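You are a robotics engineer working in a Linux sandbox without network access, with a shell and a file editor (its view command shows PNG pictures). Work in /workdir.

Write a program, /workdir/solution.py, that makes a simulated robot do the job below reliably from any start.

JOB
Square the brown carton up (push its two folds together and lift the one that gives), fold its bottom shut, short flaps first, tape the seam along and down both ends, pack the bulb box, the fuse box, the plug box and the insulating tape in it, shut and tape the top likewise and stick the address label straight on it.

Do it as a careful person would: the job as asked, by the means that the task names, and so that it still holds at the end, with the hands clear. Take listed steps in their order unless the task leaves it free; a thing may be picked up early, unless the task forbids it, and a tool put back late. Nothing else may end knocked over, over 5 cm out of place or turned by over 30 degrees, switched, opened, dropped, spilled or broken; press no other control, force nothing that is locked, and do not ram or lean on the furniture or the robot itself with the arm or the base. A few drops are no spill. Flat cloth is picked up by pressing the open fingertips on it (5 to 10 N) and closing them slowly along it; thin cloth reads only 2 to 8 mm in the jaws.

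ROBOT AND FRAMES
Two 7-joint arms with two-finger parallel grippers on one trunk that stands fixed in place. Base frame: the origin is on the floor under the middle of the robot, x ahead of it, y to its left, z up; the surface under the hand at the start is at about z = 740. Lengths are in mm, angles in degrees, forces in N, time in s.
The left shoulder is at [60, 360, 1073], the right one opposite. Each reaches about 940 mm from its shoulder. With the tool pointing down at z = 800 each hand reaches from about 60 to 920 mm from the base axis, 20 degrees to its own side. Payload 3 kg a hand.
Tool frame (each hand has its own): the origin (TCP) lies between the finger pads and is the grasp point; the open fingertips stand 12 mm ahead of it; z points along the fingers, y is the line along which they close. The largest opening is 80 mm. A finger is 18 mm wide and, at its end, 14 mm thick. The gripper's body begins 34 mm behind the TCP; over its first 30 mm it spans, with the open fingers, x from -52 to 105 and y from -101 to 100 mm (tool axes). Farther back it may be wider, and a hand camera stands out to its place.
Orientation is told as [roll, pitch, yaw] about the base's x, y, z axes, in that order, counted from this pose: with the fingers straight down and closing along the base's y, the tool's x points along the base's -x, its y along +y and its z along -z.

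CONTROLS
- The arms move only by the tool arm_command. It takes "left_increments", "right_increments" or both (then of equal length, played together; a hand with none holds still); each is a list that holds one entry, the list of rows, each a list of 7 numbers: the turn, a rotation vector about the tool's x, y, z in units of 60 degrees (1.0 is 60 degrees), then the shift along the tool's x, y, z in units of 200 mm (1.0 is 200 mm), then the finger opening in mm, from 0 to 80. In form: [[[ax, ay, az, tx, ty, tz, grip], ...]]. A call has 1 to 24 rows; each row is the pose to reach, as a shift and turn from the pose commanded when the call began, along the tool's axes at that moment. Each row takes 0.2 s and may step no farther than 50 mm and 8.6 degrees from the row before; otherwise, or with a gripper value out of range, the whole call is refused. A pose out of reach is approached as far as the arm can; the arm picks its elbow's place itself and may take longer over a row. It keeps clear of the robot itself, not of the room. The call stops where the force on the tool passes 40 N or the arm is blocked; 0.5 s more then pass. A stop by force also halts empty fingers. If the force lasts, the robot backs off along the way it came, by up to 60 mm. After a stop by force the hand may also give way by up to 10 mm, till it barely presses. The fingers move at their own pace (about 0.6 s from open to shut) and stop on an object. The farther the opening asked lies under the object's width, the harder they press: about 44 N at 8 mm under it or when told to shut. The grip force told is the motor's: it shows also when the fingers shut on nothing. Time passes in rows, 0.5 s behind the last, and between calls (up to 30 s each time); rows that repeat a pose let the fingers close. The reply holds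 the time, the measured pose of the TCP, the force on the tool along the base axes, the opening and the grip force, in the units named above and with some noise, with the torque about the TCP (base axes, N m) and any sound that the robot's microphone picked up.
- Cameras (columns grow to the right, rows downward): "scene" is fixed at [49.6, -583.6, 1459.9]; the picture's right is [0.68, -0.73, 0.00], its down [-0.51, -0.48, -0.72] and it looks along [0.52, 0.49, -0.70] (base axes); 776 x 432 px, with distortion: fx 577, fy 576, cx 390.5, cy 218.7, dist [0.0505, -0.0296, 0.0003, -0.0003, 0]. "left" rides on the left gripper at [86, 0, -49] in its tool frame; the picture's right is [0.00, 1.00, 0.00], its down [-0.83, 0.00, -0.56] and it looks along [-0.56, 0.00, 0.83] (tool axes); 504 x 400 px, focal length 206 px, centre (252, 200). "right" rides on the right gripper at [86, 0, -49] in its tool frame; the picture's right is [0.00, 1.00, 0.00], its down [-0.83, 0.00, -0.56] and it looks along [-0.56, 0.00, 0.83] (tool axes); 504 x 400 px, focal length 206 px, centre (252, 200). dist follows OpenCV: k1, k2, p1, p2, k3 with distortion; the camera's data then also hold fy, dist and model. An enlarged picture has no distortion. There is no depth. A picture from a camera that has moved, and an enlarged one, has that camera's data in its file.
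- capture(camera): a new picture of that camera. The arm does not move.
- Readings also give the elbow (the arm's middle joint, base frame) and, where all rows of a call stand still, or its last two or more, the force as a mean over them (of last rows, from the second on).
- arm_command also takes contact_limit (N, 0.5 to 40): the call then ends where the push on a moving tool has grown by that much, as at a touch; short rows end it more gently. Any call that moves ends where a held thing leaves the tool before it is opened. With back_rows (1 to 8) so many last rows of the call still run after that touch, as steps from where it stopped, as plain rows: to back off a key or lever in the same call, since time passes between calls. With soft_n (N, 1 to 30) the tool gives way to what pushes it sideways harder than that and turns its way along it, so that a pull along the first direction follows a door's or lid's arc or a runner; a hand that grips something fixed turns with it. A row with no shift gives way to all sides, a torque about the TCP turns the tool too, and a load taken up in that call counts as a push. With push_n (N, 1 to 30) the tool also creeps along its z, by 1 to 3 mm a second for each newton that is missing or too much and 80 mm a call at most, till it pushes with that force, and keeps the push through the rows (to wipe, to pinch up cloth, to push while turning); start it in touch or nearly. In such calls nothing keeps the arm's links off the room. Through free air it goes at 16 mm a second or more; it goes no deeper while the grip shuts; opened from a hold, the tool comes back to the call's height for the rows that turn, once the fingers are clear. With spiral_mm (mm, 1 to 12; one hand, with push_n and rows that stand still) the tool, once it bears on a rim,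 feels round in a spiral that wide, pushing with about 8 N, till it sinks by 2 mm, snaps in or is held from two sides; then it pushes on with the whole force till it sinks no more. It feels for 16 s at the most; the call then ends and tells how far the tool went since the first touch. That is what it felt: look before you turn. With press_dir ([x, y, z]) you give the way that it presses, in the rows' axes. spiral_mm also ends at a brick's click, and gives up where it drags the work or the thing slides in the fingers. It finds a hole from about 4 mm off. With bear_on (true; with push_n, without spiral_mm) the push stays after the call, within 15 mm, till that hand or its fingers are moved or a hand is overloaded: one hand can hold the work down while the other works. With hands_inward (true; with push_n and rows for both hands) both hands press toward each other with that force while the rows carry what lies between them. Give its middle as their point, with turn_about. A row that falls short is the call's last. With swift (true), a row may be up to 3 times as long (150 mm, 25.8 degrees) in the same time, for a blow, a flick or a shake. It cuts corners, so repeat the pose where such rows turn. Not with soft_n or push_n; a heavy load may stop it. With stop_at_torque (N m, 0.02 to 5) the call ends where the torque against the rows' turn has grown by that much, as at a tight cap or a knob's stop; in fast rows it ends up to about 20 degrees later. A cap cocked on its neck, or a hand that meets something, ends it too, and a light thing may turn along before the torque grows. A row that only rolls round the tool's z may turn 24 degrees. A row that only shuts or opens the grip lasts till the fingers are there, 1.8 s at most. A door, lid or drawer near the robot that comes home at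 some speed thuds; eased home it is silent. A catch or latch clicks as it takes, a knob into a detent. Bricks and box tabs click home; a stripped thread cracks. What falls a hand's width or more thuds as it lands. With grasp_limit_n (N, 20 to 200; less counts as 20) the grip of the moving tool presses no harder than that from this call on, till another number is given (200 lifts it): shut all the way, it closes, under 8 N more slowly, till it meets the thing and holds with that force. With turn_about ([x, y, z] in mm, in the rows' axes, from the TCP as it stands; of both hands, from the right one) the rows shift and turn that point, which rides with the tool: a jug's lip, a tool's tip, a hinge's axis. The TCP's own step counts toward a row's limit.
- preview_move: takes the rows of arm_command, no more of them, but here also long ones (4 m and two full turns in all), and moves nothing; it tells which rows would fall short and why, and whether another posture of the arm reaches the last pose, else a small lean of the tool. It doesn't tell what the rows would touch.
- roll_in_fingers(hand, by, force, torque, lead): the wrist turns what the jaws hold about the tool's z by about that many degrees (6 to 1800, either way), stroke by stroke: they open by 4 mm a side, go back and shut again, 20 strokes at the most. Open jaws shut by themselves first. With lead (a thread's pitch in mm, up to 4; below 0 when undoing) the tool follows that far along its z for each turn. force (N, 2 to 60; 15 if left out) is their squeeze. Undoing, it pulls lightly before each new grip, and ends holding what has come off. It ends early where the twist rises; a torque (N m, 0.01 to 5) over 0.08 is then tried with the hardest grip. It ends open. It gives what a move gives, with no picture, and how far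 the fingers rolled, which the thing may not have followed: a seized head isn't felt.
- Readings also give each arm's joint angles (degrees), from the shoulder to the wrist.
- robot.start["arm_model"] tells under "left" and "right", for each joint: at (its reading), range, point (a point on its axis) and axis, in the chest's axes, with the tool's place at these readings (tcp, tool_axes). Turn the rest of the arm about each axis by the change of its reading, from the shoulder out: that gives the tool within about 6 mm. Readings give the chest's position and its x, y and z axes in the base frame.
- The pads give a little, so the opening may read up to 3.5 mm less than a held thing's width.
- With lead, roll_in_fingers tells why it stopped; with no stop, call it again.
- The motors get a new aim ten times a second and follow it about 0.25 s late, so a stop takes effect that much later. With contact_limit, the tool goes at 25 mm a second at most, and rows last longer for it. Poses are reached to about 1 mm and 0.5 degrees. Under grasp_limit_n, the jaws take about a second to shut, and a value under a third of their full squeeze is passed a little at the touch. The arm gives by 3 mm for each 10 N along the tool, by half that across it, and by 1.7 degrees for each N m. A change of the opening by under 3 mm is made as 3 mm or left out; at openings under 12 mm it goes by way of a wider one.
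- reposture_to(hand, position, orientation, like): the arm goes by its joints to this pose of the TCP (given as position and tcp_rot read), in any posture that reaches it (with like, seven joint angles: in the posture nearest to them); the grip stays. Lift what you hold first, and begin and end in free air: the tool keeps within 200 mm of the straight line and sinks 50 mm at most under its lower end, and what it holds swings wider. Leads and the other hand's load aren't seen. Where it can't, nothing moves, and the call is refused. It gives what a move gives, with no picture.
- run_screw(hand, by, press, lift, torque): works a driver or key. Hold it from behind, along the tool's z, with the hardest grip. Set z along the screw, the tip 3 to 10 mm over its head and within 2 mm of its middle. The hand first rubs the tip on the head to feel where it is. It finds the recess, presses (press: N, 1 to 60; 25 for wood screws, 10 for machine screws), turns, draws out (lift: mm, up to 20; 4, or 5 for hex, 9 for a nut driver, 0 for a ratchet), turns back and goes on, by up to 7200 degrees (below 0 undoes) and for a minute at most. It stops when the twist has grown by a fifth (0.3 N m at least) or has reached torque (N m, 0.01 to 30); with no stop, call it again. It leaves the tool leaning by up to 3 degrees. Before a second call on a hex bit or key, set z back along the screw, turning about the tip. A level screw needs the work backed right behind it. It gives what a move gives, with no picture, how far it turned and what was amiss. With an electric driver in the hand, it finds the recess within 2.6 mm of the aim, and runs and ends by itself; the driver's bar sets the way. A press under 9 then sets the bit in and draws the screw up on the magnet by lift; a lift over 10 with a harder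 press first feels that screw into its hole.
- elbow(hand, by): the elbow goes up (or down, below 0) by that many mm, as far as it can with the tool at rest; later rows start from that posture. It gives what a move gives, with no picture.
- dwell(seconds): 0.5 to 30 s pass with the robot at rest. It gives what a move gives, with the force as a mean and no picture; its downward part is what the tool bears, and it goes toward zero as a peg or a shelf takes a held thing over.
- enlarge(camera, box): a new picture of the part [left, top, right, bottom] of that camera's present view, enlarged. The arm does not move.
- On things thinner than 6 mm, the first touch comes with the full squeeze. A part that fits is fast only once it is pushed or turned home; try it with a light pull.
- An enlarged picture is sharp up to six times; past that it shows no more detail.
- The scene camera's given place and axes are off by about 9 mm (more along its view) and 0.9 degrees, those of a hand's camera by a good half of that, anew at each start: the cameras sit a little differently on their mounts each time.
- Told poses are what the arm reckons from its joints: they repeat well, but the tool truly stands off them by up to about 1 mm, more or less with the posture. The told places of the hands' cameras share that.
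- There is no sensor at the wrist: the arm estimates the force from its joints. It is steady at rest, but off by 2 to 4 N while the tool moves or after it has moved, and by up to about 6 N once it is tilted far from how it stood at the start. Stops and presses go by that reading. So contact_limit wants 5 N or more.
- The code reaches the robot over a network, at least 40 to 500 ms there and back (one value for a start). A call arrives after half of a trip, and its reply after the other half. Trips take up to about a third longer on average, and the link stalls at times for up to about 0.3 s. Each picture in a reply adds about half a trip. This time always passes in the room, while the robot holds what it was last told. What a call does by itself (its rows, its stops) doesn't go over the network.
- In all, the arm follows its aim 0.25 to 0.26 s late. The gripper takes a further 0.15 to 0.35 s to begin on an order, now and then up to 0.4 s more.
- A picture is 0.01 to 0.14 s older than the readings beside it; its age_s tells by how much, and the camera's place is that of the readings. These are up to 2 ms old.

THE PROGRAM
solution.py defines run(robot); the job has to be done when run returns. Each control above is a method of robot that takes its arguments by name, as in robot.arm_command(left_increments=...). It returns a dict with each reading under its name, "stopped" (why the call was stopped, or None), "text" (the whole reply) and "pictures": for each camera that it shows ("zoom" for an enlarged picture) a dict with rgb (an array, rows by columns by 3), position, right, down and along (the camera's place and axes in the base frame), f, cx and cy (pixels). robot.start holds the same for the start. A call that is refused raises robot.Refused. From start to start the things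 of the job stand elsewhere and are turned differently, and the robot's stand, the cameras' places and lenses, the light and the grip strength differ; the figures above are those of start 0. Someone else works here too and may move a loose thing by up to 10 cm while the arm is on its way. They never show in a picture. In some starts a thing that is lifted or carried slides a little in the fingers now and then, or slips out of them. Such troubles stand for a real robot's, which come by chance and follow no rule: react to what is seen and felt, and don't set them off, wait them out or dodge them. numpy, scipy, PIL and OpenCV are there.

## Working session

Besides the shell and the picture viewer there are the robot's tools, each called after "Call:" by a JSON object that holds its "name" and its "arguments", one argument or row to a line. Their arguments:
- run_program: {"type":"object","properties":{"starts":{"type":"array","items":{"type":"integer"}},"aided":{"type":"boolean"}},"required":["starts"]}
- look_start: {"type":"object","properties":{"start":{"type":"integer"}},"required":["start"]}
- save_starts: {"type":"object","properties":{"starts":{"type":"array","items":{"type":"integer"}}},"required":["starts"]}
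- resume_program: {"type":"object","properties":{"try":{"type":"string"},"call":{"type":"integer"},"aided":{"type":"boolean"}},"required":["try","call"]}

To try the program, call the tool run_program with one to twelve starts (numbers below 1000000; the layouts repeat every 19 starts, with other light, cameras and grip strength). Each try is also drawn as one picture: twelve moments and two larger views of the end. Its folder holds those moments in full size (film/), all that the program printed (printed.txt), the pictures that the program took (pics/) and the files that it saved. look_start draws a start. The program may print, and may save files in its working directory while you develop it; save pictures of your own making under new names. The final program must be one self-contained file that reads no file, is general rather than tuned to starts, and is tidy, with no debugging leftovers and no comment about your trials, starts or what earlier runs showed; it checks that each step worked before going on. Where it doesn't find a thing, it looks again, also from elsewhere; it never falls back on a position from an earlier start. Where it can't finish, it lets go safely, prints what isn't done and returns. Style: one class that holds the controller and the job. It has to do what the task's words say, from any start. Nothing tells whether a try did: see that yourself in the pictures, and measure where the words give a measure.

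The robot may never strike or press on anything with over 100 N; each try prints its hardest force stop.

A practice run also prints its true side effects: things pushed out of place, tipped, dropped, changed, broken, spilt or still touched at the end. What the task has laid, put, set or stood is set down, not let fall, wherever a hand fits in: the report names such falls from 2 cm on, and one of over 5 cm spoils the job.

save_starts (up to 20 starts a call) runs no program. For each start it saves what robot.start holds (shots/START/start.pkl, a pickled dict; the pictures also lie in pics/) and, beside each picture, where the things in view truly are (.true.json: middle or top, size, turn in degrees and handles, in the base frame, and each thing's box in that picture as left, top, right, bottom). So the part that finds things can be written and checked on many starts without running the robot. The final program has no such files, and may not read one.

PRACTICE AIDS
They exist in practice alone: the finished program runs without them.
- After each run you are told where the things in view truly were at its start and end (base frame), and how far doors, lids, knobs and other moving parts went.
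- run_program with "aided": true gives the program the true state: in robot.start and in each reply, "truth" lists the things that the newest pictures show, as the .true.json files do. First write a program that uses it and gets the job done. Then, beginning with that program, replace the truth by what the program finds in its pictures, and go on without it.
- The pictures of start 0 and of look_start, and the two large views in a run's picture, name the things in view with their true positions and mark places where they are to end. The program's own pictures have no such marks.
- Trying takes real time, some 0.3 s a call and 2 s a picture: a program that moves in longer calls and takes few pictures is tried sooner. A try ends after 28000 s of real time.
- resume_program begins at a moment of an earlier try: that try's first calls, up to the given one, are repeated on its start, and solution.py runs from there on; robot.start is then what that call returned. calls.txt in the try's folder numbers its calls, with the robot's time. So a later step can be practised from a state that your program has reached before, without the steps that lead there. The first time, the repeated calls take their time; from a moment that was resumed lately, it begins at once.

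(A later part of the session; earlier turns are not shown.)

Call:
{"name": "run_program", "arguments": {
  "starts": [0,1,2,3,4,5,6,7,8,9],
  "aided": true
}}

```text
start 0: the program ran to its end; ended at 35 s after 30 calls; force stops 0; side effects: none; picture: runs/056_start0/film.png
truly, at the start (base frame, mm): brown carton middle [550.0, -158.0, 742.0], turned -116.0 degrees; bulb box middle [347.0, 17.0, 760.0], turned -76.0 degrees; brown carton inside top [510.0, -139.0, 818.0], turned -116.0 degrees; fuse box middle [394.0, 146.0, 752.0], turned 150.0 degrees; plug box middle [441.0, 56.0, 760.0], turned 168.0 degrees; insulating tape middle [579.0, 14.0, 749.0], turned 107.0 degrees; address label middle [592.0, 142.0, 815.0], turned -101.0 degrees; brown carton back top flap middle [564.0, -332.0, 751.0], turned to 0.0 degrees (shut 90.0, open 0.0); label feeder middle [618.0, 137.0, 777.0], turned -101.0 degrees; brown carton back wall middle [484.0, -293.0, 751.0], turned to 178.0 degrees (shut 90.0, open 0.0); brown carton right top flap middle [545.0, -362.0, 744.0], turned to -0.0 degrees (shut 90.0, open 0.0); brown carton right wall middle [468.0, -325.0, 744.0], turned to 2.0 degrees (shut 90.0, open 0.0); brown carton front top flap middle [630.0, -198.0, 742.0], turned to 0.0 degrees (shut 90.0, open 0.0); brown carton left top flap middle [642.0, -164.0, 748.0], turned to 0.0 degrees (shut 90.0, open 0.0); brown carton left wall middle [566.0, -127.0, 748.0], turned to 2.0 degrees (shut 90.0, open 0.0); brown carton back bottom flap middle [404.0, -254.0, 751.0], turned to 0.0 degrees (shut 90.0, open 0.0)
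truly, at the end (base frame, mm): brown carton middle [550.0, -158.0, 742.0], turned -116.0 degrees; bulb box middle [347.0, 17.0, 760.0], turned -76.0 degrees; brown carton inside top [510.0, -139.0, 818.0], turned -116.0 degrees; fuse box middle [394.0, 146.0, 752.0], turned 150.0 degrees; plug box middle [441.0, 56.0, 760.0], turned 168.0 degrees; insulating tape middle [579.0, 14.0, 749.0], turned 107.0 degrees; address label middle [592.0, 142.0, 815.0], turned -101.0 degrees; label feeder middle [618.0, 137.0, 777.0], turned -101.0 degrees; box file middle [863.0, 115.0, 890.0], turned -88.0 degrees; brown carton left bottom flap middle [489.0, -89.0, 748.0], turned to 0.0 degrees (shut 90.0, open 0.0); brown carton left wall middle [566.0, -127.0, 748.0], turned to 2.0 degrees (shut 90.0, open 0.0); red tape gun middle [493.0, -525.0, 769.0], turned 7.0 degrees; brown carton front bottom flap middle [470.0, -119.0, 742.0], turned to 0.0 degrees (shut 90.0, open 0.0); brown carton left top flap middle [642.0, -164.0, 748.0], turned to 0.0 degrees (shut 90.0, open 0.0); carton leaflet middle [822.0, -187.0, 873.0], turned -89.0 degrees; brown carton front top flap middle [630.0, -198.0, 742.0], turned to 0.0 degrees (shut 90.0, open 0.0)
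truly, parts that move: brown carton back top flap turns from 90 (shut) to 0 (open) degrees: 0 at the start, 0 to 0 on the way, 0 at the end; brown carton back wall turns from 90 (shut) to 0 (open) degrees: 178 at the start, 178 to 178 on the way, 178 at the end; brown carton right top flap turns from 90 (shut) to 0 (open) degrees: -0 at the start, -0 to -0 on the way, -0 at the end; brown carton right wall turns from 90 (shut) to 0 (open) degrees: 2 at the start, 2 to 2 on the way, 2 at the end; brown carton front top flap turns from 90 (shut) to 0 (open) degrees: 0 at the start, 0 to 0 on the way, 0 at the end; brown carton left top flap turns from 90 (shut) to 0 (open) degrees: 0 at the start, 0 to 0 on the way, 0 at the end; brown carton left wall turns from 90 (shut) to 0 (open) degrees: 2 at the start, 2 to 2 on the way, 2 at the end; brown carton back bottom flap turns from 90 (shut) to 0 (open) degrees: 0 at the start, 0 to 0 on the way, 0 at the end

start 1: the program ran to its end; ended at 29 s after 30 calls; force stops 0; side effects: none; picture: runs/056_start1/film.png
truly, at the start (base frame, mm): brown carton middle [483.0, -180.0, 742.0], turned -90.0 degrees; bulb box middle [356.0, -7.0, 760.0], turned -16.0 degrees; brown carton inside top [438.0, -180.0, 818.0], turned -90.0 degrees; fuse box middle [368.0, 104.0, 752.0], turned -15.0 degrees; plug box middle [505.0, 132.0, 760.0], turned 32.0 degrees; insulating tape middle [505.0, -36.0, 749.0], turned -77.0 degrees; address label middle [608.0, 75.0, 815.0], turned -90.0 degrees; label feeder middle [634.0, 75.0, 777.0], turned -90.0 degrees; brown carton back wall middle [483.0, -330.0, 751.0], turned to 178.0 degrees (shut 90.0, open 0.0); brown carton back bottom flap middle [394.0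, -330.0, 751.0], turned to 0.0 degrees (shut 90.0, open 0.0); brown carton left wall middle [483.0, -145.0, 748.0], turned to 2.0 degrees (shut 90.0, open 0.0); brown carton right wall middle [483.0, -365.0, 744.0], turned to 2.0 degrees (shut 90.0, open 0.0); brown carton front bottom flap middle [394.0, -180.0, 742.0], turned to 0.0 degrees (shut 90.0, open 0.0); brown carton back top flap middle [572.0, -330.0, 751.0], turned to 0.0 degrees (shut 90.0, open 0.0); brown carton left bottom flap middle [398.0, -145.0, 748.0], turned to 0.0 degrees (shut 90.0, open 0.0); brown carton right bottom flap middle [398.0, -365.0, 744.0], turned to -0.0 degrees (shut 90.0, open 0.0)
truly, at the end (base frame, mm): brown carton middle [483.0, -180.0, 742.0], turned -90.0 degrees; bulb box middle [356.0, -7.0, 760.0], turned -16.0 degrees; brown carton inside top [438.0, -180.0, 818.0], turned -90.0 degrees; fuse box middle [368.0, 104.0, 752.0], turned -15.0 degrees; plug box middle [505.0, 132.0, 760.0], turned 32.0 degrees; insulating tape middle [505.0, -36.0, 749.0], turned -77.0 degrees; address label middle [608.0, 75.0, 815.0], turned -90.0 degrees; label feeder middle [634.0, 75.0, 777.0], turned -90.0 degrees; box file middle [863.0, 65.0, 890.0], turned -88.0 degrees; red tape gun middle [507.0, -581.0, 769.0], turned 10.0 degrees; brown carton left top flap middle [568.0, -145.0, 748.0], turned to 0.0 degrees (shut 90.0, open 0.0); brown carton left wall middle [483.0, -145.0, 748.0], turned to 2.0 degrees (shut 90.0, open 0.0); brown carton front top flap middle [572.0, -180.0, 742.0], turned to 0.0 degrees (shut 90.0, open 0.0); brown carton left bottom flap middle [398.0, -145.0, 748.0], turned to 0.0 degrees (shut 90.0, open 0.0); brown carton right bottom flap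 middle [398.0, -365.0, 744.0], turned to -0.0 degrees (shut 90.0, open 0.0)
truly, parts that move: brown carton back wall turns from 90 (shut) to 0 (open) degrees: 178 at the start, 178 to 178 on the way, 178 at the end; brown carton back bottom flap turns from 90 (shut) to 0 (open) degrees: 0 at the start, 0 to 0 on the way, 0 at the end; brown carton left wall turns from 90 (shut) to 0 (open) degrees: 2 at the start, 2 to 2 on the way, 2 at the end; brown carton right wall turns from 90 (shut) to 0 (open) degrees: 2 at the start, 2 to 2 on the way, 2 at the end; brown carton front bottom flap turns from 90 (shut) to 0 (open) degrees: 0 at the start, 0 to 0 on the way, 0 at the end; brown carton back top flap turns from 90 (shut) to 0 (open) degrees: 0 at the start, 0 to 0 on the way, 0 at the end; brown carton left bottom flap turns from 90 (shut) to 0 (open) degrees: 0 at the start, 0 to 0 on the way, 0 at the end; brown carton right bottom flap turns from 90 (shut) to 0 (open) degrees: -0 at the start, -0 to -0 on the way, -0 at the end

start 2: the program ran to its end; ended at 28 s after 30 calls; force stops 0; side effects: none; picture: runs/056_start2/film.png
truly, at the start (base frame, mm): brown carton middle [506.0, -113.0, 742.0], turned -53.0 degrees; bulb box middle [366.0, 139.0, 760.0], turned -1.0 degrees; brown carton inside top [471.0, -140.0, 818.0], turned -53.0 degrees; fuse box middle [394.0, 218.0, 752.0], turned 35.0 degrees; plug box middle [495.0, 236.0, 760.0], turned 6.0 degrees; insulating tape middle [486.0, 127.0, 749.0], turned -88.0 degrees; address label middle [608.0, 143.0, 815.0], turned -88.0 degrees; brown carton back bottom flap middle [526.0, -286.0, 751.0], turned to 0.0 degrees (shut 90.0, open 0.0); brown carton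 back wall middle [597.0, -232.0, 751.0], turned to 178.0 degrees (shut 90.0, open 0.0); brown carton right bottom flap middle [551.0, -311.0, 744.0], turned to -0.0 degrees (shut 90.0, open 0.0); brown carton front bottom flap middle [435.0, -167.0, 742.0], turned to 0.0 degrees (shut 90.0, open 0.0); brown carton left bottom flap middle [417.0, -136.0, 748.0], turned to 0.0 degrees (shut 90.0, open 0.0); brown carton back top flap middle [668.0, -178.0, 751.0], turned to 0.0 degrees (shut 90.0, open 0.0); red tape gun middle [494.0, -457.0, 769.0], turned 16.0 degrees; brown carton left wall middle [485.0, -85.0, 748.0], turned to 2.0 degrees (shut 90.0, open 0.0); brown carton front top flap middle [577.0, -59.0, 742.0], turned to 0.0 degrees (shut 90.0, open 0.0)
truly, at the end (base frame, mm): brown carton middle [506.0, -113.0, 742.0], turned -53.0 degrees; bulb box middle [366.0, 139.0, 760.0], turned -1.0 degrees; brown carton inside top [471.0, -140.0, 818.0], turned -53.0 degrees; fuse box middle [394.0, 218.0, 752.0], turned 35.0 degrees; plug box middle [495.0, 236.0, 760.0], turned 6.0 degrees; insulating tape middle [486.0, 127.0, 749.0], turned -88.0 degrees; address label middle [608.0, 143.0, 815.0], turned -88.0 degrees; label feeder middle [634.0, 144.0, 777.0], turned -88.0 degrees; brown carton left top flap middle [552.0, -33.0, 748.0], turned to 0.0 degrees (shut 90.0, open 0.0); box file middle [863.0, 165.0, 890.0], turned -88.0 degrees; brown carton front top flap middle [577.0, -59.0, 742.0], turned to 0.0 degrees (shut 90.0, open 0.0); brown carton left wall middle [485.0, -85.0, 748.0], turned to 2.0 degrees (shut 90.0, open 0.0); red tape gun middle [494.0, -457.0, 769.0], turned 16.0 degrees; carton leaflet middle [852.0, -104.0, 873.0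], turned -84.0 degrees; brown carton back top flap middle [668.0, -178.0, 751.0], turned to 0.0 degrees (shut 90.0, open 0.0); brown carton left bottom flap middle [417.0, -136.0, 748.0], turned to 0.0 degrees (shut 90.0, open 0.0)
truly, parts that move: brown carton back bottom flap turns from 90 (shut) to 0 (open) degrees: 0 at the start, 0 to 0 on the way, 0 at the end; brown carton back wall turns from 90 (shut) to 0 (open) degrees: 178 at the start, 178 to 178 on the way, 178 at the end; brown carton right bottom flap turns from 90 (shut) to 0 (open) degrees: -0 at the start, -0 to -0 on the way, -0 at the end; brown carton front bottom flap turns from 90 (shut) to 0 (open) degrees: 0 at the start, 0 to 0 on the way, 0 at the end; brown carton left bottom flap turns from 90 (shut) to 0 (open) degrees: 0 at the start, 0 to 0 on the way, 0 at the end; brown carton back top flap turns from 90 (shut) to 0 (open) degrees: 0 at the start, 0 to 0 on the way, 0 at the end; brown carton left wall turns from 90 (shut) to 0 (open) degrees: 2 at the start, 2 to 2 on the way, 2 at the end; brown carton front top flap turns from 90 (shut) to 0 (open) degrees: 0 at the start, 0 to 0 on the way, 0 at the end

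start 3: the program ran to its end; ended at 40 s after 30 calls; force stops 0; side effects: none; picture: runs/056_start3/film.png
truly, at the start (base frame, mm): brown carton middle [533.0, -130.0, 742.0], turned -90.0 degrees; bulb box middle [385.0, 41.0, 760.0], turned 112.0 degrees; brown carton inside top [488.0, -130.0, 818.0], turned -90.0 degrees; fuse box middle [397.0, 190.0, 752.0], turned -20.0 degrees; plug box middle [570.0, 162.0, 760.0], turned 89.0 degrees; insulating tape middle [552.0, 32.0, 749.0], turned -89.0 degrees; address label middle [658.0, 125.0, 815.0], turned -90.0 degrees; brown carton back top flap middle [622.0, -280.0, 751.0], turned to 0.0 degrees (shut 90.0, open 0.0); brown carton back wall middle [533.0, -280.0, 751.0], turned to 178.0 degrees (shut 90.0, open 0.0); brown carton right top flap middle [618.0, -315.0, 744.0], turned to -0.0 degrees (shut 90.0, open 0.0); brown carton front top flap middle [622.0, -130.0, 742.0], turned to 0.0 degrees (shut 90.0, open 0.0); brown carton right wall middle [533.0, -315.0, 744.0], turned to 2.0 degrees (shut 90.0, open 0.0); brown carton left top flap middle [618.0, -95.0, 748.0], turned to 0.0 degrees (shut 90.0, open 0.0); brown carton left wall middle [533.0, -95.0, 748.0], turned to 2.0 degrees (shut 90.0, open 0.0); brown carton back bottom flap middle [444.0, -280.0, 751.0], turned to 0.0 degrees (shut 90.0, open 0.0); brown carton right bottom flap middle [448.0, -315.0, 744.0], turned to -0.0 degrees (shut 90.0, open 0.0)
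truly, at the end (base frame, mm): brown carton middle [533.0, -130.0, 742.0], turned -90.0 degrees; bulb box middle [385.0, 41.0, 760.0], turned 112.0 degrees; brown carton inside top [488.0, -130.0, 818.0], turned -90.0 degrees; fuse box middle [397.0, 190.0, 752.0], turned -20.0 degrees; plug box middle [570.0, 162.0, 760.0], turned 89.0 degrees; insulating tape middle [552.0, 32.0, 749.0], turned -89.0 degrees; address label middle [658.0, 125.0, 815.0], turned -90.0 degrees; label feeder middle [684.0, 125.0, 777.0], turned -90.0 degrees; brown carton left top flap middle [618.0, -95.0, 748.0], turned to 0.0 degrees (shut 90.0, open 0.0); brown carton left wall middle [533.0, -95.0, 748.0], turned to 2.0 degrees (shut 90.0, open 0.0); box file middle [913.0, 115.0, 890.0], turned -88.0 degrees; brown carton front top flap middle [622.0, -130.0, 742.0], turned to 0.0 degrees (shut 90.0, open 0.0); brown carton left bottom flap middle [448.0, -95.0, 748.0], turned to 0.0 degrees (shut 90.0, open 0.0); red tape gun middle [557.0, -531.0, 769.0], turned 10.0 degrees; brown carton front bottom flap middle [444.0, -130.0, 742.0], turned to 0.0 degrees (shut 90.0, open 0.0)
truly, parts that move: brown carton back top flap turns from 90 (shut) to 0 (open) degrees: 0 at the start, 0 to 0 on the way, 0 at the end; brown carton back wall turns from 90 (shut) to 0 (open) degrees: 178 at the start, 178 to 178 on the way, 178 at the end; brown carton right top flap turns from 90 (shut) to 0 (open) degrees: -0 at the start, -0 to -0 on the way, -0 at the end; brown carton front top flap turns from 90 (shut) to 0 (open) degrees: 0 at the start, 0 to 0 on the way, 0 at the end; brown carton right wall turns from 90 (shut) to 0 (open) degrees: 2 at the start, 2 to 2 on the way, 2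 at the end; brown carton left top flap turns from 90 (shut) to 0 (open) degrees: 0 at the start, 0 to 0 on the way, 0 at the end; brown carton left wall turns from 90 (shut) to 0 (open) degrees: 2 at the start, 2 to 2 on the way, 2 at the end; brown carton back bottom flap turns from 90 (shut) to 0 (open) degrees: 0 at the start, 0 to 0 on the way, 0 at the end

start 4: the program ran to its end; ended at 39 s after 30 calls; force stops 0; side effects: none; picture: runs/056_start4/film.png
truly, at the start (base frame, mm): brown carton middle [484.0, -167.0, 742.0], turned -72.0 degrees; bulb box middle [563.0, 40.0, 760.0], turned -148.0 degrees; brown carton inside top [441.0, -180.0, 818.0], turned -72.0 degrees; fuse box middle [430.0, 95.0, 752.0], turned -23.0 degrees; plug box middle [518.0, 166.0, 760.0], turned 86.0 degrees; insulating tape middle [663.0, -24.0, 749.0], turned -44.0 degrees; address label middle [665.0, 130.0, 815.0], turned -87.0 degrees; brown carton back wall middle [530.0, -309.0, 751.0], turned to 178.0 degrees (shut 90.0, open 0.0); brown carton back top flap middle [614.0, -282.0, 751.0], turned to 0.0 degrees (shut 90.0, open 0.0); brown carton right wall middle [541.0, -343.0, 744.0], turned to 2.0 degrees (shut 90.0, open 0.0); brown carton right top flap middle [621.0, -316.0, 744.0], turned to -0.0 degrees (shut 90.0, open 0.0); label feeder middle [691.0, 131.0, 777.0], turned -87.0 degrees; brown carton back bottom flap middle [445.0, -336.0, 751.0], turned to 0.0 degrees (shut 90.0, open 0.0); red tape gun middle [611.0, -485.0, 769.0], turned 3.0 degrees; brown carton right bottom flap middle [460.0, -369.0, 744.0], turned to -0.0 degrees (shut 90.0, open 0.0); brown carton front top flap middle [568.0, -139.0, 742.0],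 turned to 0.0 degrees (shut 90.0, open 0.0)
truly, at the end (base frame, mm): brown carton middle [484.0, -167.0, 742.0], turned -72.0 degrees; bulb box middle [563.0, 40.0, 760.0], turned -148.0 degrees; brown carton inside top [441.0, -180.0, 818.0], turned -72.0 degrees; fuse box middle [430.0, 95.0, 752.0], turned -23.0 degrees; plug box middle [518.0, 166.0, 760.0], turned 86.0 degrees; insulating tape middle [663.0, -24.0, 749.0], turned -44.0 degrees; address label middle [665.0, 130.0, 815.0], turned -87.0 degrees; label feeder middle [691.0, 131.0, 777.0], turned -87.0 degrees; brown carton left top flap middle [554.0, -107.0, 748.0], turned to 0.0 degrees (shut 90.0, open 0.0); box file middle [913.0, 115.0, 890.0], turned -88.0 degrees; brown carton front top flap middle [568.0, -139.0, 742.0], turned to 0.0 degrees (shut 90.0, open 0.0); brown carton left wall middle [473.0, -133.0, 748.0], turned to 2.0 degrees (shut 90.0, open 0.0)
truly, parts that move: brown carton back wall turns from 90 (shut) to 0 (open) degrees: 178 at the start, 178 to 178 on the way, 178 at the end; brown carton back top flap turns from 90 (shut) to 0 (open) degrees: 0 at the start, 0 to 0 on the way, 0 at the end; brown carton right wall turns from 90 (shut) to 0 (open) degrees: 2 at the start, 2 to 2 on the way, 2 at the end; brown carton right top flap turns from 90 (shut) to 0 (open) degrees: -0 at the start, -0 to -0 on the way, -0 at the end; brown carton back bottom flap turns from 90 (shut) to 0 (open) degrees: 0 at the start, 0 to 0 on the way, 0 at the end; brown carton right bottom flap turns from 90 (shut) to 0 (open) degrees: -0 at the start, -0 to -0 on the way, -0 at the end; brown carton front top flap turns from 90 (shut) to 0 (open) degrees: 0 at the start, 0 to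 0 on the way, 0 at the end; brown carton left wall turns from 90 (shut) to 0 (open) degrees: 2 at the start, 2 to 2 on the way, 2 at the end

start 5: the program ran to its end; ended at 31 s after 30 calls; force stops 0; side effects: none; picture: runs/056_start5/film.png
truly, at the start (base frame, mm): bulb box middle [429.0, 35.0, 760.0], turned -114.0 degrees; brown carton inside top [422.0, -187.0, 818.0], turned -70.0 degrees; fuse box middle [455.0, 156.0, 752.0], turned -109.0 degrees; plug box middle [531.0, 182.0, 760.0], turned 94.0 degrees; insulating tape middle [567.0, 45.0, 749.0], turned -177.0 degrees; address label middle [676.0, 57.0, 815.0], turned -92.0 degrees; label feeder middle [702.0, 56.0, 777.0], turned -92.0 degrees; box file middle [913.0, 115.0, 890.0], turned -88.0 degrees; brown carton back top flap middle [599.0, -282.0, 751.0], turned to 0.0 degrees (shut 90.0, open 0.0); brown carton back wall middle [515.0, -313.0, 751.0], turned to 178.0 degrees (shut 90.0, open 0.0); brown carton right wall middle [528.0, -346.0, 744.0], turned to 2.0 degrees (shut 90.0, open 0.0); red tape gun middle [569.0, -509.0, 769.0], turned -3.0 degrees; brown carton back bottom flap middle [432.0, -343.0, 751.0], turned to 0.0 degrees (shut 90.0, open 0.0); brown carton right bottom flap middle [448.0, -375.0, 744.0], turned to -0.0 degrees (shut 90.0, open 0.0); brown carton front top flap middle [547.0, -141.0, 742.0], turned to 0.0 degrees (shut 90.0, open 0.0); carton leaflet middle [870.0, -244.0, 873.0], turned -87.0 degrees
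truly, at the end (base frame, mm): brown carton middle [464.0, -172.0, 742.0], turned -70.0 degrees; bulb box middle [429.0, 35.0, 760.0], turned -114.0 degrees; brown carton inside top [422.0, -187.0, 818.0], turned -70.0 degrees; fuse box middle [455.0, 156.0, 752.0], turned -109.0 degrees; plug box middle [531.0, 182.0, 760.0], turned 94.0 degrees; insulating tape middle [567.0, 45.0, 749.0], turned -177.0 degrees; address label middle [676.0, 57.0, 815.0], turned -92.0 degrees; label feeder middle [702.0, 56.0, 777.0], turned -92.0 degrees; brown carton left top flap middle [532.0, -110.0, 748.0], turned to 0.0 degrees (shut 90.0, open 0.0); box file middle [913.0, 115.0, 890.0], turned -88.0 degrees; brown carton front top flap middle [547.0, -141.0, 742.0], turned to 0.0 degrees (shut 90.0, open 0.0); brown carton left wall middle [452.0, -139.0, 748.0], turned to 2.0 degrees (shut 90.0, open 0.0); red tape gun middle [569.0, -509.0, 769.0], turned -3.0 degrees; brown carton right bottom flap middle [448.0, -375.0, 744.0], turned to -0.0 degrees (shut 90.0, open 0.0)
truly, parts that move: brown carton back top flap turns from 90 (shut) to 0 (open) degrees: 0 at the start, 0 to 0 on the way, 0 at the end; brown carton back wall turns from 90 (shut) to 0 (open) degrees: 178 at the start, 178 to 178 on the way, 178 at the end; brown carton right wall turns from 90 (shut) to 0 (open) degrees: 2 at the start, 2 to 2 on the way, 2 at the end; brown carton back bottom flap turns from 90 (shut) to 0 (open) degrees: 0 at the start, 0 to 0 on the way, 0 at the end; brown carton right bottom flap turns from 90 (shut) to 0 (open) degrees: -0 at the start, -0 to -0 on the way, -0 at the end; brown carton front top flap turns from 90 (shut) to 0 (open) degrees: 0 at the start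, 0 to 0 on the way, 0 at the end; brown carton left top flap turns from 90 (shut) to 0 (open) degrees: 0 at the start, 0 to 0 on the way, 0 at the end; brown carton left wall turns from 90 (shut) to 0 (open) degrees: 2 at the start, 2 to 2 on the way, 2 at the end

start 6: the program ran to its end; ended at 38 s after 30 calls; force stops 0; side effects: none; picture: runs/056_start6/film.png
truly, at the start (base frame, mm): brown carton middle [387.0, -90.0, 742.0], turned -94.0 degrees; bulb box middle [397.0, 98.0, 760.0], turned 47.0 degrees; brown carton inside top [343.0, -87.0, 818.0], turned -94.0 degrees; fuse box middle [360.0, 204.0, 752.0], turned 7.0 degrees; plug box middle [449.0, 198.0, 760.0], turned 91.0 degrees; insulating tape middle [556.0, 58.0, 749.0], turned -54.0 degrees; address label middle [544.0, 194.0, 815.0], turned -80.0 degrees; carton leaflet middle [786.0, -145.0, 873.0], turned -94.0 degrees; label feeder middle [570.0, 199.0, 777.0], turned -80.0 degrees; brown carton back top flap middle [464.0, -247.0, 751.0], turned to 0.0 degrees (shut 90.0, open 0.0); brown carton front top flap middle [476.0, -97.0, 742.0], turned to 0.0 degrees (shut 90.0, open 0.0); brown carton left top flap middle [474.0, -62.0, 748.0], turned to 0.0 degrees (shut 90.0, open 0.0); box file middle [813.0, 165.0, 890.0], turned -88.0 degrees; twine spool middle [788.0, -475.0, 779.0], turned 90.0 degrees; red tape gun middle [503.0, -487.0, 769.0], turned 8.0 degrees; brown carton back wall middle [376.0, -240.0, 751.0], turned to 178.0 degrees (shut 90.0, open 0.0)
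truly, at the end (base frame, mm): brown carton middle [387.0, -90.0, 742.0], turned -94.0 degrees; bulb box middle [397.0, 98.0, 760.0], turned 47.0 degrees; brown carton inside top [343.0, -87.0, 818.0], turned -94.0 degrees; fuse box middle [360.0, 204.0, 752.0], turned 7.0 degrees; plug box middle [449.0, 198.0, 760.0], turned 91.0 degrees; insulating tape middle [556.0, 58.0, 749.0], turned -54.0 degrees; address label middle [544.0, 194.0, 815.0], turned -80.0 degrees; box file middle [813.0, 165.0, 890.0], turned -88.0 degrees; label feeder middle [570.0, 199.0, 777.0], turned -80.0 degrees; brown carton left top flap middle [474.0, -62.0, 748.0], turned to 0.0 degrees (shut 90.0, open 0.0); carton leaflet middle [786.0, -145.0, 873.0], turned -94.0 degrees; brown carton front top flap middle [476.0, -97.0, 742.0], turned to 0.0 degrees (shut 90.0, open 0.0); red tape gun middle [503.0, -487.0, 769.0], turned 8.0 degrees; brown carton left wall middle [390.0, -55.0, 748.0], turned to 2.0 degrees (shut 90.0, open 0.0)
truly, parts that move: brown carton back top flap turns from 90 (shut) to 0 (open) degrees: 0 at the start, 0 to 0 on the way, 0 at the end; brown carton front top flap turns from 90 (shut) to 0 (open) degrees: 0 at the start, 0 to 0 on the way, 0 at the end; brown carton left top flap turns from 90 (shut) to 0 (open) degrees: 0 at the start, 0 to 0 on the way, 0 at the end; brown carton back wall turns from 90 (shut) to 0 (open) degrees: 178 at the start, 178 to 178 on the way, 178 at the end; brown carton back bottom flap turns from 90 (shut) to 0 (open) degrees: 0 at the start, 0 to 0 on the way, 0 at the end; brown carton left wall turns from 90 (shut) to 0 (open) degrees: 2 at the start, 2 to 2 on the way, 2 at the end; brown carton right top flap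 turns from 90 (shut) to 0 (open) degrees: -0 at the start, -0 to -0 on the way, -0 at the end; brown carton right wall turns from 90 (shut) to 0 (open) degrees: 2 at the start, 2 to 2 on the way, 2 at the end

start 7: the program ran to its end; ended at 32 s after 30 calls; force stops 0; side effects: none; picture: runs/056_start7/film.png
truly, at the start (base frame, mm): bulb box middle [327.0, 94.0, 760.0], turned 59.0 degrees; brown carton inside top [341.0, -116.0, 819.0], turned -79.0 degrees; fuse box middle [331.0, 236.0, 752.0], turned 39.0 degrees; plug box middle [452.0, 228.0, 760.0], turned -172.0 degrees; insulating tape middle [424.0, 134.0, 749.0], turned 46.0 degrees; address label middle [574.0, 203.0, 815.0], turned -83.0 degrees; label feeder middle [600.0, 206.0, 777.0], turned -83.0 degrees; carton leaflet middle [757.0, -188.0, 873.0], turned -94.0 degrees; box file middle [813.0, 165.0, 890.0], turned -88.0 degrees; brown carton back top flap middle [502.0, -236.0, 751.0], turned to 0.0 degrees (shut 90.0, open 0.0); brown carton front top flap middle [472.0, -89.0, 742.0], turned to 0.0 degrees (shut 90.0, open 0.0); brown carton left top flap middle [462.0, -56.0, 748.0], turned to 0.0 degrees (shut 90.0, open 0.0); brown carton back wall middle [414.0, -254.0, 751.0], turned to 178.0 degrees (shut 90.0, open 0.0); brown carton left wall middle [378.0, -72.0, 748.0], turned to 2.0 degrees (shut 90.0, open 0.0); red tape gun middle [451.0, -428.0, 769.0], turned 19.0 degrees; brown carton back bottom flap middle [327.0, -271.0, 751.0], turned to 0.0 degrees (shut 90.0, open 0.0)
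truly, at the end (base frame, mm): brown carton middle [385.0, -107.0, 742.0], turned -79.0 degrees; bulb box middle [327.0, 94.0, 760.0], turned 59.0 degrees; brown carton inside top [341.0, -116.0, 819.0], turned -79.0 degrees; fuse box middle [331.0, 236.0, 752.0], turned 39.0 degrees; plug box middle [452.0, 228.0, 760.0], turned -172.0 degrees; insulating tape middle [424.0, 134.0, 749.0], turned 46.0 degrees; address label middle [574.0, 203.0, 815.0], turned -83.0 degrees; box file middle [813.0, 165.0, 890.0], turned -88.0 degrees; label feeder middle [600.0, 206.0, 777.0], turned -83.0 degrees; brown carton left top flap middle [462.0, -56.0, 748.0], turned to 0.0 degrees (shut 90.0, open 0.0); carton leaflet middle [757.0, -188.0, 873.0], turned -94.0 degrees; brown carton front top flap middle [472.0, -89.0, 742.0], turned to 0.0 degrees (shut 90.0, open 0.0); red tape gun middle [451.0, -428.0, 769.0], turned 19.0 degrees; brown carton left wall middle [378.0, -72.0, 748.0], turned to 2.0 degrees (shut 90.0, open 0.0)
truly, parts that move: brown carton back top flap turns from 90 (shut) to 0 (open) degrees: 0 at the start, 0 to 0 on the way, 0 at the end; brown carton front top flap turns from 90 (shut) to 0 (open) degrees: 0 at the start, 0 to 0 on the way, 0 at the end; brown carton left top flap turns from 90 (shut) to 0 (open) degrees: 0 at the start, 0 to 0 on the way, 0 at the end; brown carton back wall turns from 90 (shut) to 0 (open) degrees: 178 at the start, 178 to 178 on the way, 178 at the end; brown carton left wall turns from 90 (shut) to 0 (open) degrees: 2 at the start, 2 to 2 on the way, 2 at the end; brown carton back bottom flap turns from 90 (shut) to 0 (open) degrees: 0 at the start, 0 to 0 on the way, 0 at the end; brown carton front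 bottom flap turns from 90 (shut) to 0 (open) degrees: 0 at the start, 0 to 0 on the way, 0 at the end; brown carton right bottom flap turns from 90 (shut) to 0 (open) degrees: -0 at the start, -0 to -0 on the way, -0 at the end

start 8: the program ran to its end; ended at 31 s after 30 calls; force stops 0; side effects: none; picture: runs/056_start8/film.png
truly, at the start (base frame, mm): brown carton middle [521.0, -150.0, 742.0], turned -77.0 degrees; bulb box middle [446.0, 64.0, 760.0], turned -59.0 degrees; brown carton inside top [478.0, -160.0, 818.0], turned -77.0 degrees; fuse box middle [413.0, 178.0, 752.0], turned -68.0 degrees; plug box middle [539.0, 159.0, 760.0], turned 160.0 degrees; insulating tape middle [549.0, 32.0, 749.0], turned -160.0 degrees; address label middle [661.0, 60.0, 815.0], turned -80.0 degrees; brown carton back top flap middle [642.0, -275.0, 751.0], turned to 0.0 degrees (shut 90.0, open 0.0); brown carton back wall middle [556.0, -296.0, 751.0], turned to 178.0 degrees (shut 90.0, open 0.0); brown carton right top flap middle [646.0, -310.0, 744.0], turned to -0.0 degrees (shut 90.0, open 0.0); brown carton right wall middle [564.0, -330.0, 744.0], turned to 2.0 degrees (shut 90.0, open 0.0); brown carton front top flap middle [607.0, -129.0, 742.0], turned to 0.0 degrees (shut 90.0, open 0.0); brown carton left top flap middle [596.0, -96.0, 748.0], turned to 0.0 degrees (shut 90.0, open 0.0); brown carton back bottom flap middle [469.0, -316.0, 751.0], turned to 0.0 degrees (shut 90.0, open 0.0); brown carton left wall middle [513.0, -116.0, 748.0], turned to 2.0 degrees (shut 90.0, open 0.0); brown carton right bottom flap middle [481.0, -350.0, 744.0], turned to -0.0 degrees (shut 90.0, open 0.0)
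truly, at the end (base frame, mm): brown carton middle [521.0, -150.0, 742.0], turned -77.0 degrees; bulb box middle [446.0, 64.0, 760.0], turned -59.0 degrees; brown carton inside top [478.0, -160.0, 818.0], turned -77.0 degrees; fuse box middle [413.0, 178.0, 752.0], turned -68.0 degrees; plug box middle [539.0, 159.0, 760.0], turned 160.0 degrees; insulating tape middle [549.0, 32.0, 749.0], turned -160.0 degrees; address label middle [661.0, 60.0, 815.0], turned -80.0 degrees; label feeder middle [686.0, 65.0, 777.0], turned -80.0 degrees; brown carton left top flap middle [596.0, -96.0, 748.0], turned to 0.0 degrees (shut 90.0, open 0.0); brown carton left wall middle [513.0, -116.0, 748.0], turned to 2.0 degrees (shut 90.0, open 0.0); box file middle [913.0, 115.0, 890.0], turned -88.0 degrees; brown carton front top flap middle [607.0, -129.0, 742.0], turned to 0.0 degrees (shut 90.0, open 0.0); red tape gun middle [547.0, -526.0, 769.0], turned 16.0 degrees; brown carton left bottom flap middle [430.0, -135.0, 748.0], turned to 0.0 degrees (shut 90.0, open 0.0)
truly, parts that move: brown carton back top flap turns from 90 (shut) to 0 (open) degrees: 0 at the start, 0 to 0 on the way, 0 at the end; brown carton back wall turns from 90 (shut) to 0 (open) degrees: 178 at the start, 178 to 178 on the way, 178 at the end; brown carton right top flap turns from 90 (shut) to 0 (open) degrees: -0 at the start, -0 to -0 on the way, -0 at the end; brown carton right wall turns from 90 (shut) to 0 (open) degrees: 2 at the start, 2 to 2 on the way, 2 at the end; brown carton front top flap turns from 90 (shut) to 0 (open) degrees: 0 at the start, 0 to 0 on the way, 0 at the end; brown carton left top flap turns from 90 (shut) to 0 (open) degrees: 0 at the start, 0 to 0 on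 the way, 0 at the end; brown carton back bottom flap turns from 90 (shut) to 0 (open) degrees: 0 at the start, 0 to 0 on the way, 0 at the end; brown carton left wall turns from 90 (shut) to 0 (open) degrees: 2 at the start, 2 to 2 on the way, 2 at the end

start 9: the program ran to its end; ended at 36 s after 30 calls; force stops 0; side effects: none; picture: runs/056_start9/film.png
truly, at the start (base frame, mm): brown carton middle [461.0, -103.0, 742.0], turned -90.0 degrees; bulb box middle [444.0, 76.0, 760.0], turned 78.0 degrees; brown carton inside top [416.0, -104.0, 818.0], turned -90.0 degrees; fuse box middle [318.0, 143.0, 752.0], turned -169.0 degrees; plug box middle [469.0, 197.0, 760.0], turned 178.0 degrees; insulating tape middle [554.0, 91.0, 749.0], turned -35.0 degrees; address label middle [571.0, 205.0, 815.0], turned -86.0 degrees; brown carton back top flap middle [551.0, -253.0, 751.0], turned to 0.0 degrees (shut 90.0, open 0.0); box file middle [813.0, 165.0, 890.0], turned -88.0 degrees; brown carton right top flap middle [547.0, -288.0, 744.0], turned to -0.0 degrees (shut 90.0, open 0.0); brown carton back wall middle [462.0, -253.0, 751.0], turned to 178.0 degrees (shut 90.0, open 0.0); brown carton right wall middle [462.0, -289.0, 744.0], turned to 2.0 degrees (shut 90.0, open 0.0); label feeder middle [597.0, 207.0, 777.0], turned -86.0 degrees; brown carton front top flap middle [550.0, -103.0, 742.0], turned to 0.0 degrees (shut 90.0, open 0.0); carton leaflet middle [793.0, -189.0, 873.0], turned -83.0 degrees; brown carton back bottom flap middle [373.0, -254.0, 751.0], turned to 0.0 degrees (shut 90.0, open 0.0)
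truly, at the end (base frame, mm): brown carton middle [461.0, -103.0, 742.0], turned -90.0 degrees; bulb box middle [444.0, 76.0, 760.0], turned 78.0 degrees; brown carton inside top [416.0, -104.0, 818.0], turned -90.0 degrees; fuse box middle [318.0, 143.0, 752.0], turned -169.0 degrees; plug box middle [469.0, 197.0, 760.0], turned 178.0 degrees; insulating tape middle [554.0, 91.0, 749.0], turned -35.0 degrees; address label middle [571.0, 205.0, 815.0], turned -86.0 degrees; box file middle [813.0, 165.0, 890.0], turned -88.0 degrees; label feeder middle [597.0, 207.0, 777.0], turned -86.0 degrees; brown carton left top flap middle [546.0, -68.0, 748.0], turned to 0.0 degrees (shut 90.0, open 0.0); brown carton left wall middle [461.0, -68.0, 748.0], turned to 2.0 degrees (shut 90.0, open 0.0); brown carton front top flap middle [550.0, -103.0, 742.0], turned to 0.0 degrees (shut 90.0, open 0.0); red tape gun middle [474.0, -472.0, 769.0], turned 11.0 degrees; carton leaflet middle [793.0, -189.0, 873.0], turned -83.0 degrees; brown carton left bottom flap middle [376.0, -69.0, 748.0], turned to 0.0 degrees (shut 90.0, open 0.0); brown carton front bottom flap middle [372.0, -104.0, 742.0], turned to 0.0 degrees (shut 90.0, open 0.0)
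truly, parts that move: brown carton back top flap turns from 90 (shut) to 0 (open) degrees: 0 at the start, 0 to 0 on the way, 0 at the end; brown carton right top flap turns from 90 (shut) to 0 (open) degrees: -0 at the start, -0 to -0 on the way, -0 at the end; brown carton back wall turns from 90 (shut) to 0 (open) degrees: 178 at the start, 178 to 178 on the way, 178 at the end; brown carton right wall turns from 90 (shut) to 0 (open) degrees: 2 at the start, 2 to 2 on the way, 2 at the end; brown carton front top flap turns from 90 (shut) to 0 (open) degrees: 0 at the start, 0 to 0 on the way, 0 at the end; brown carton back bottom flap turns from 90 (shut) to 0 (open) degrees: 0 at the start, 0 to 0 on the way, 0 at the end; cabin door lever turns from 0 (shut) to 40 (open) degrees: -0 at the start, -0 to -0 on the way, -0 at the end; brown carton left top flap turns from 90 (shut) to 0 (open) degrees: 0 at the start, 0 to 0 on the way, 0 at the end
```

```bash
cd /workdir; ls runs/056_start0; du -sh runs/056_start0
```

```text
calls.txt
film
film.png
log.txt
pics
printed.txt
solution.py
survey.pkl
21M	runs/056_start0
```

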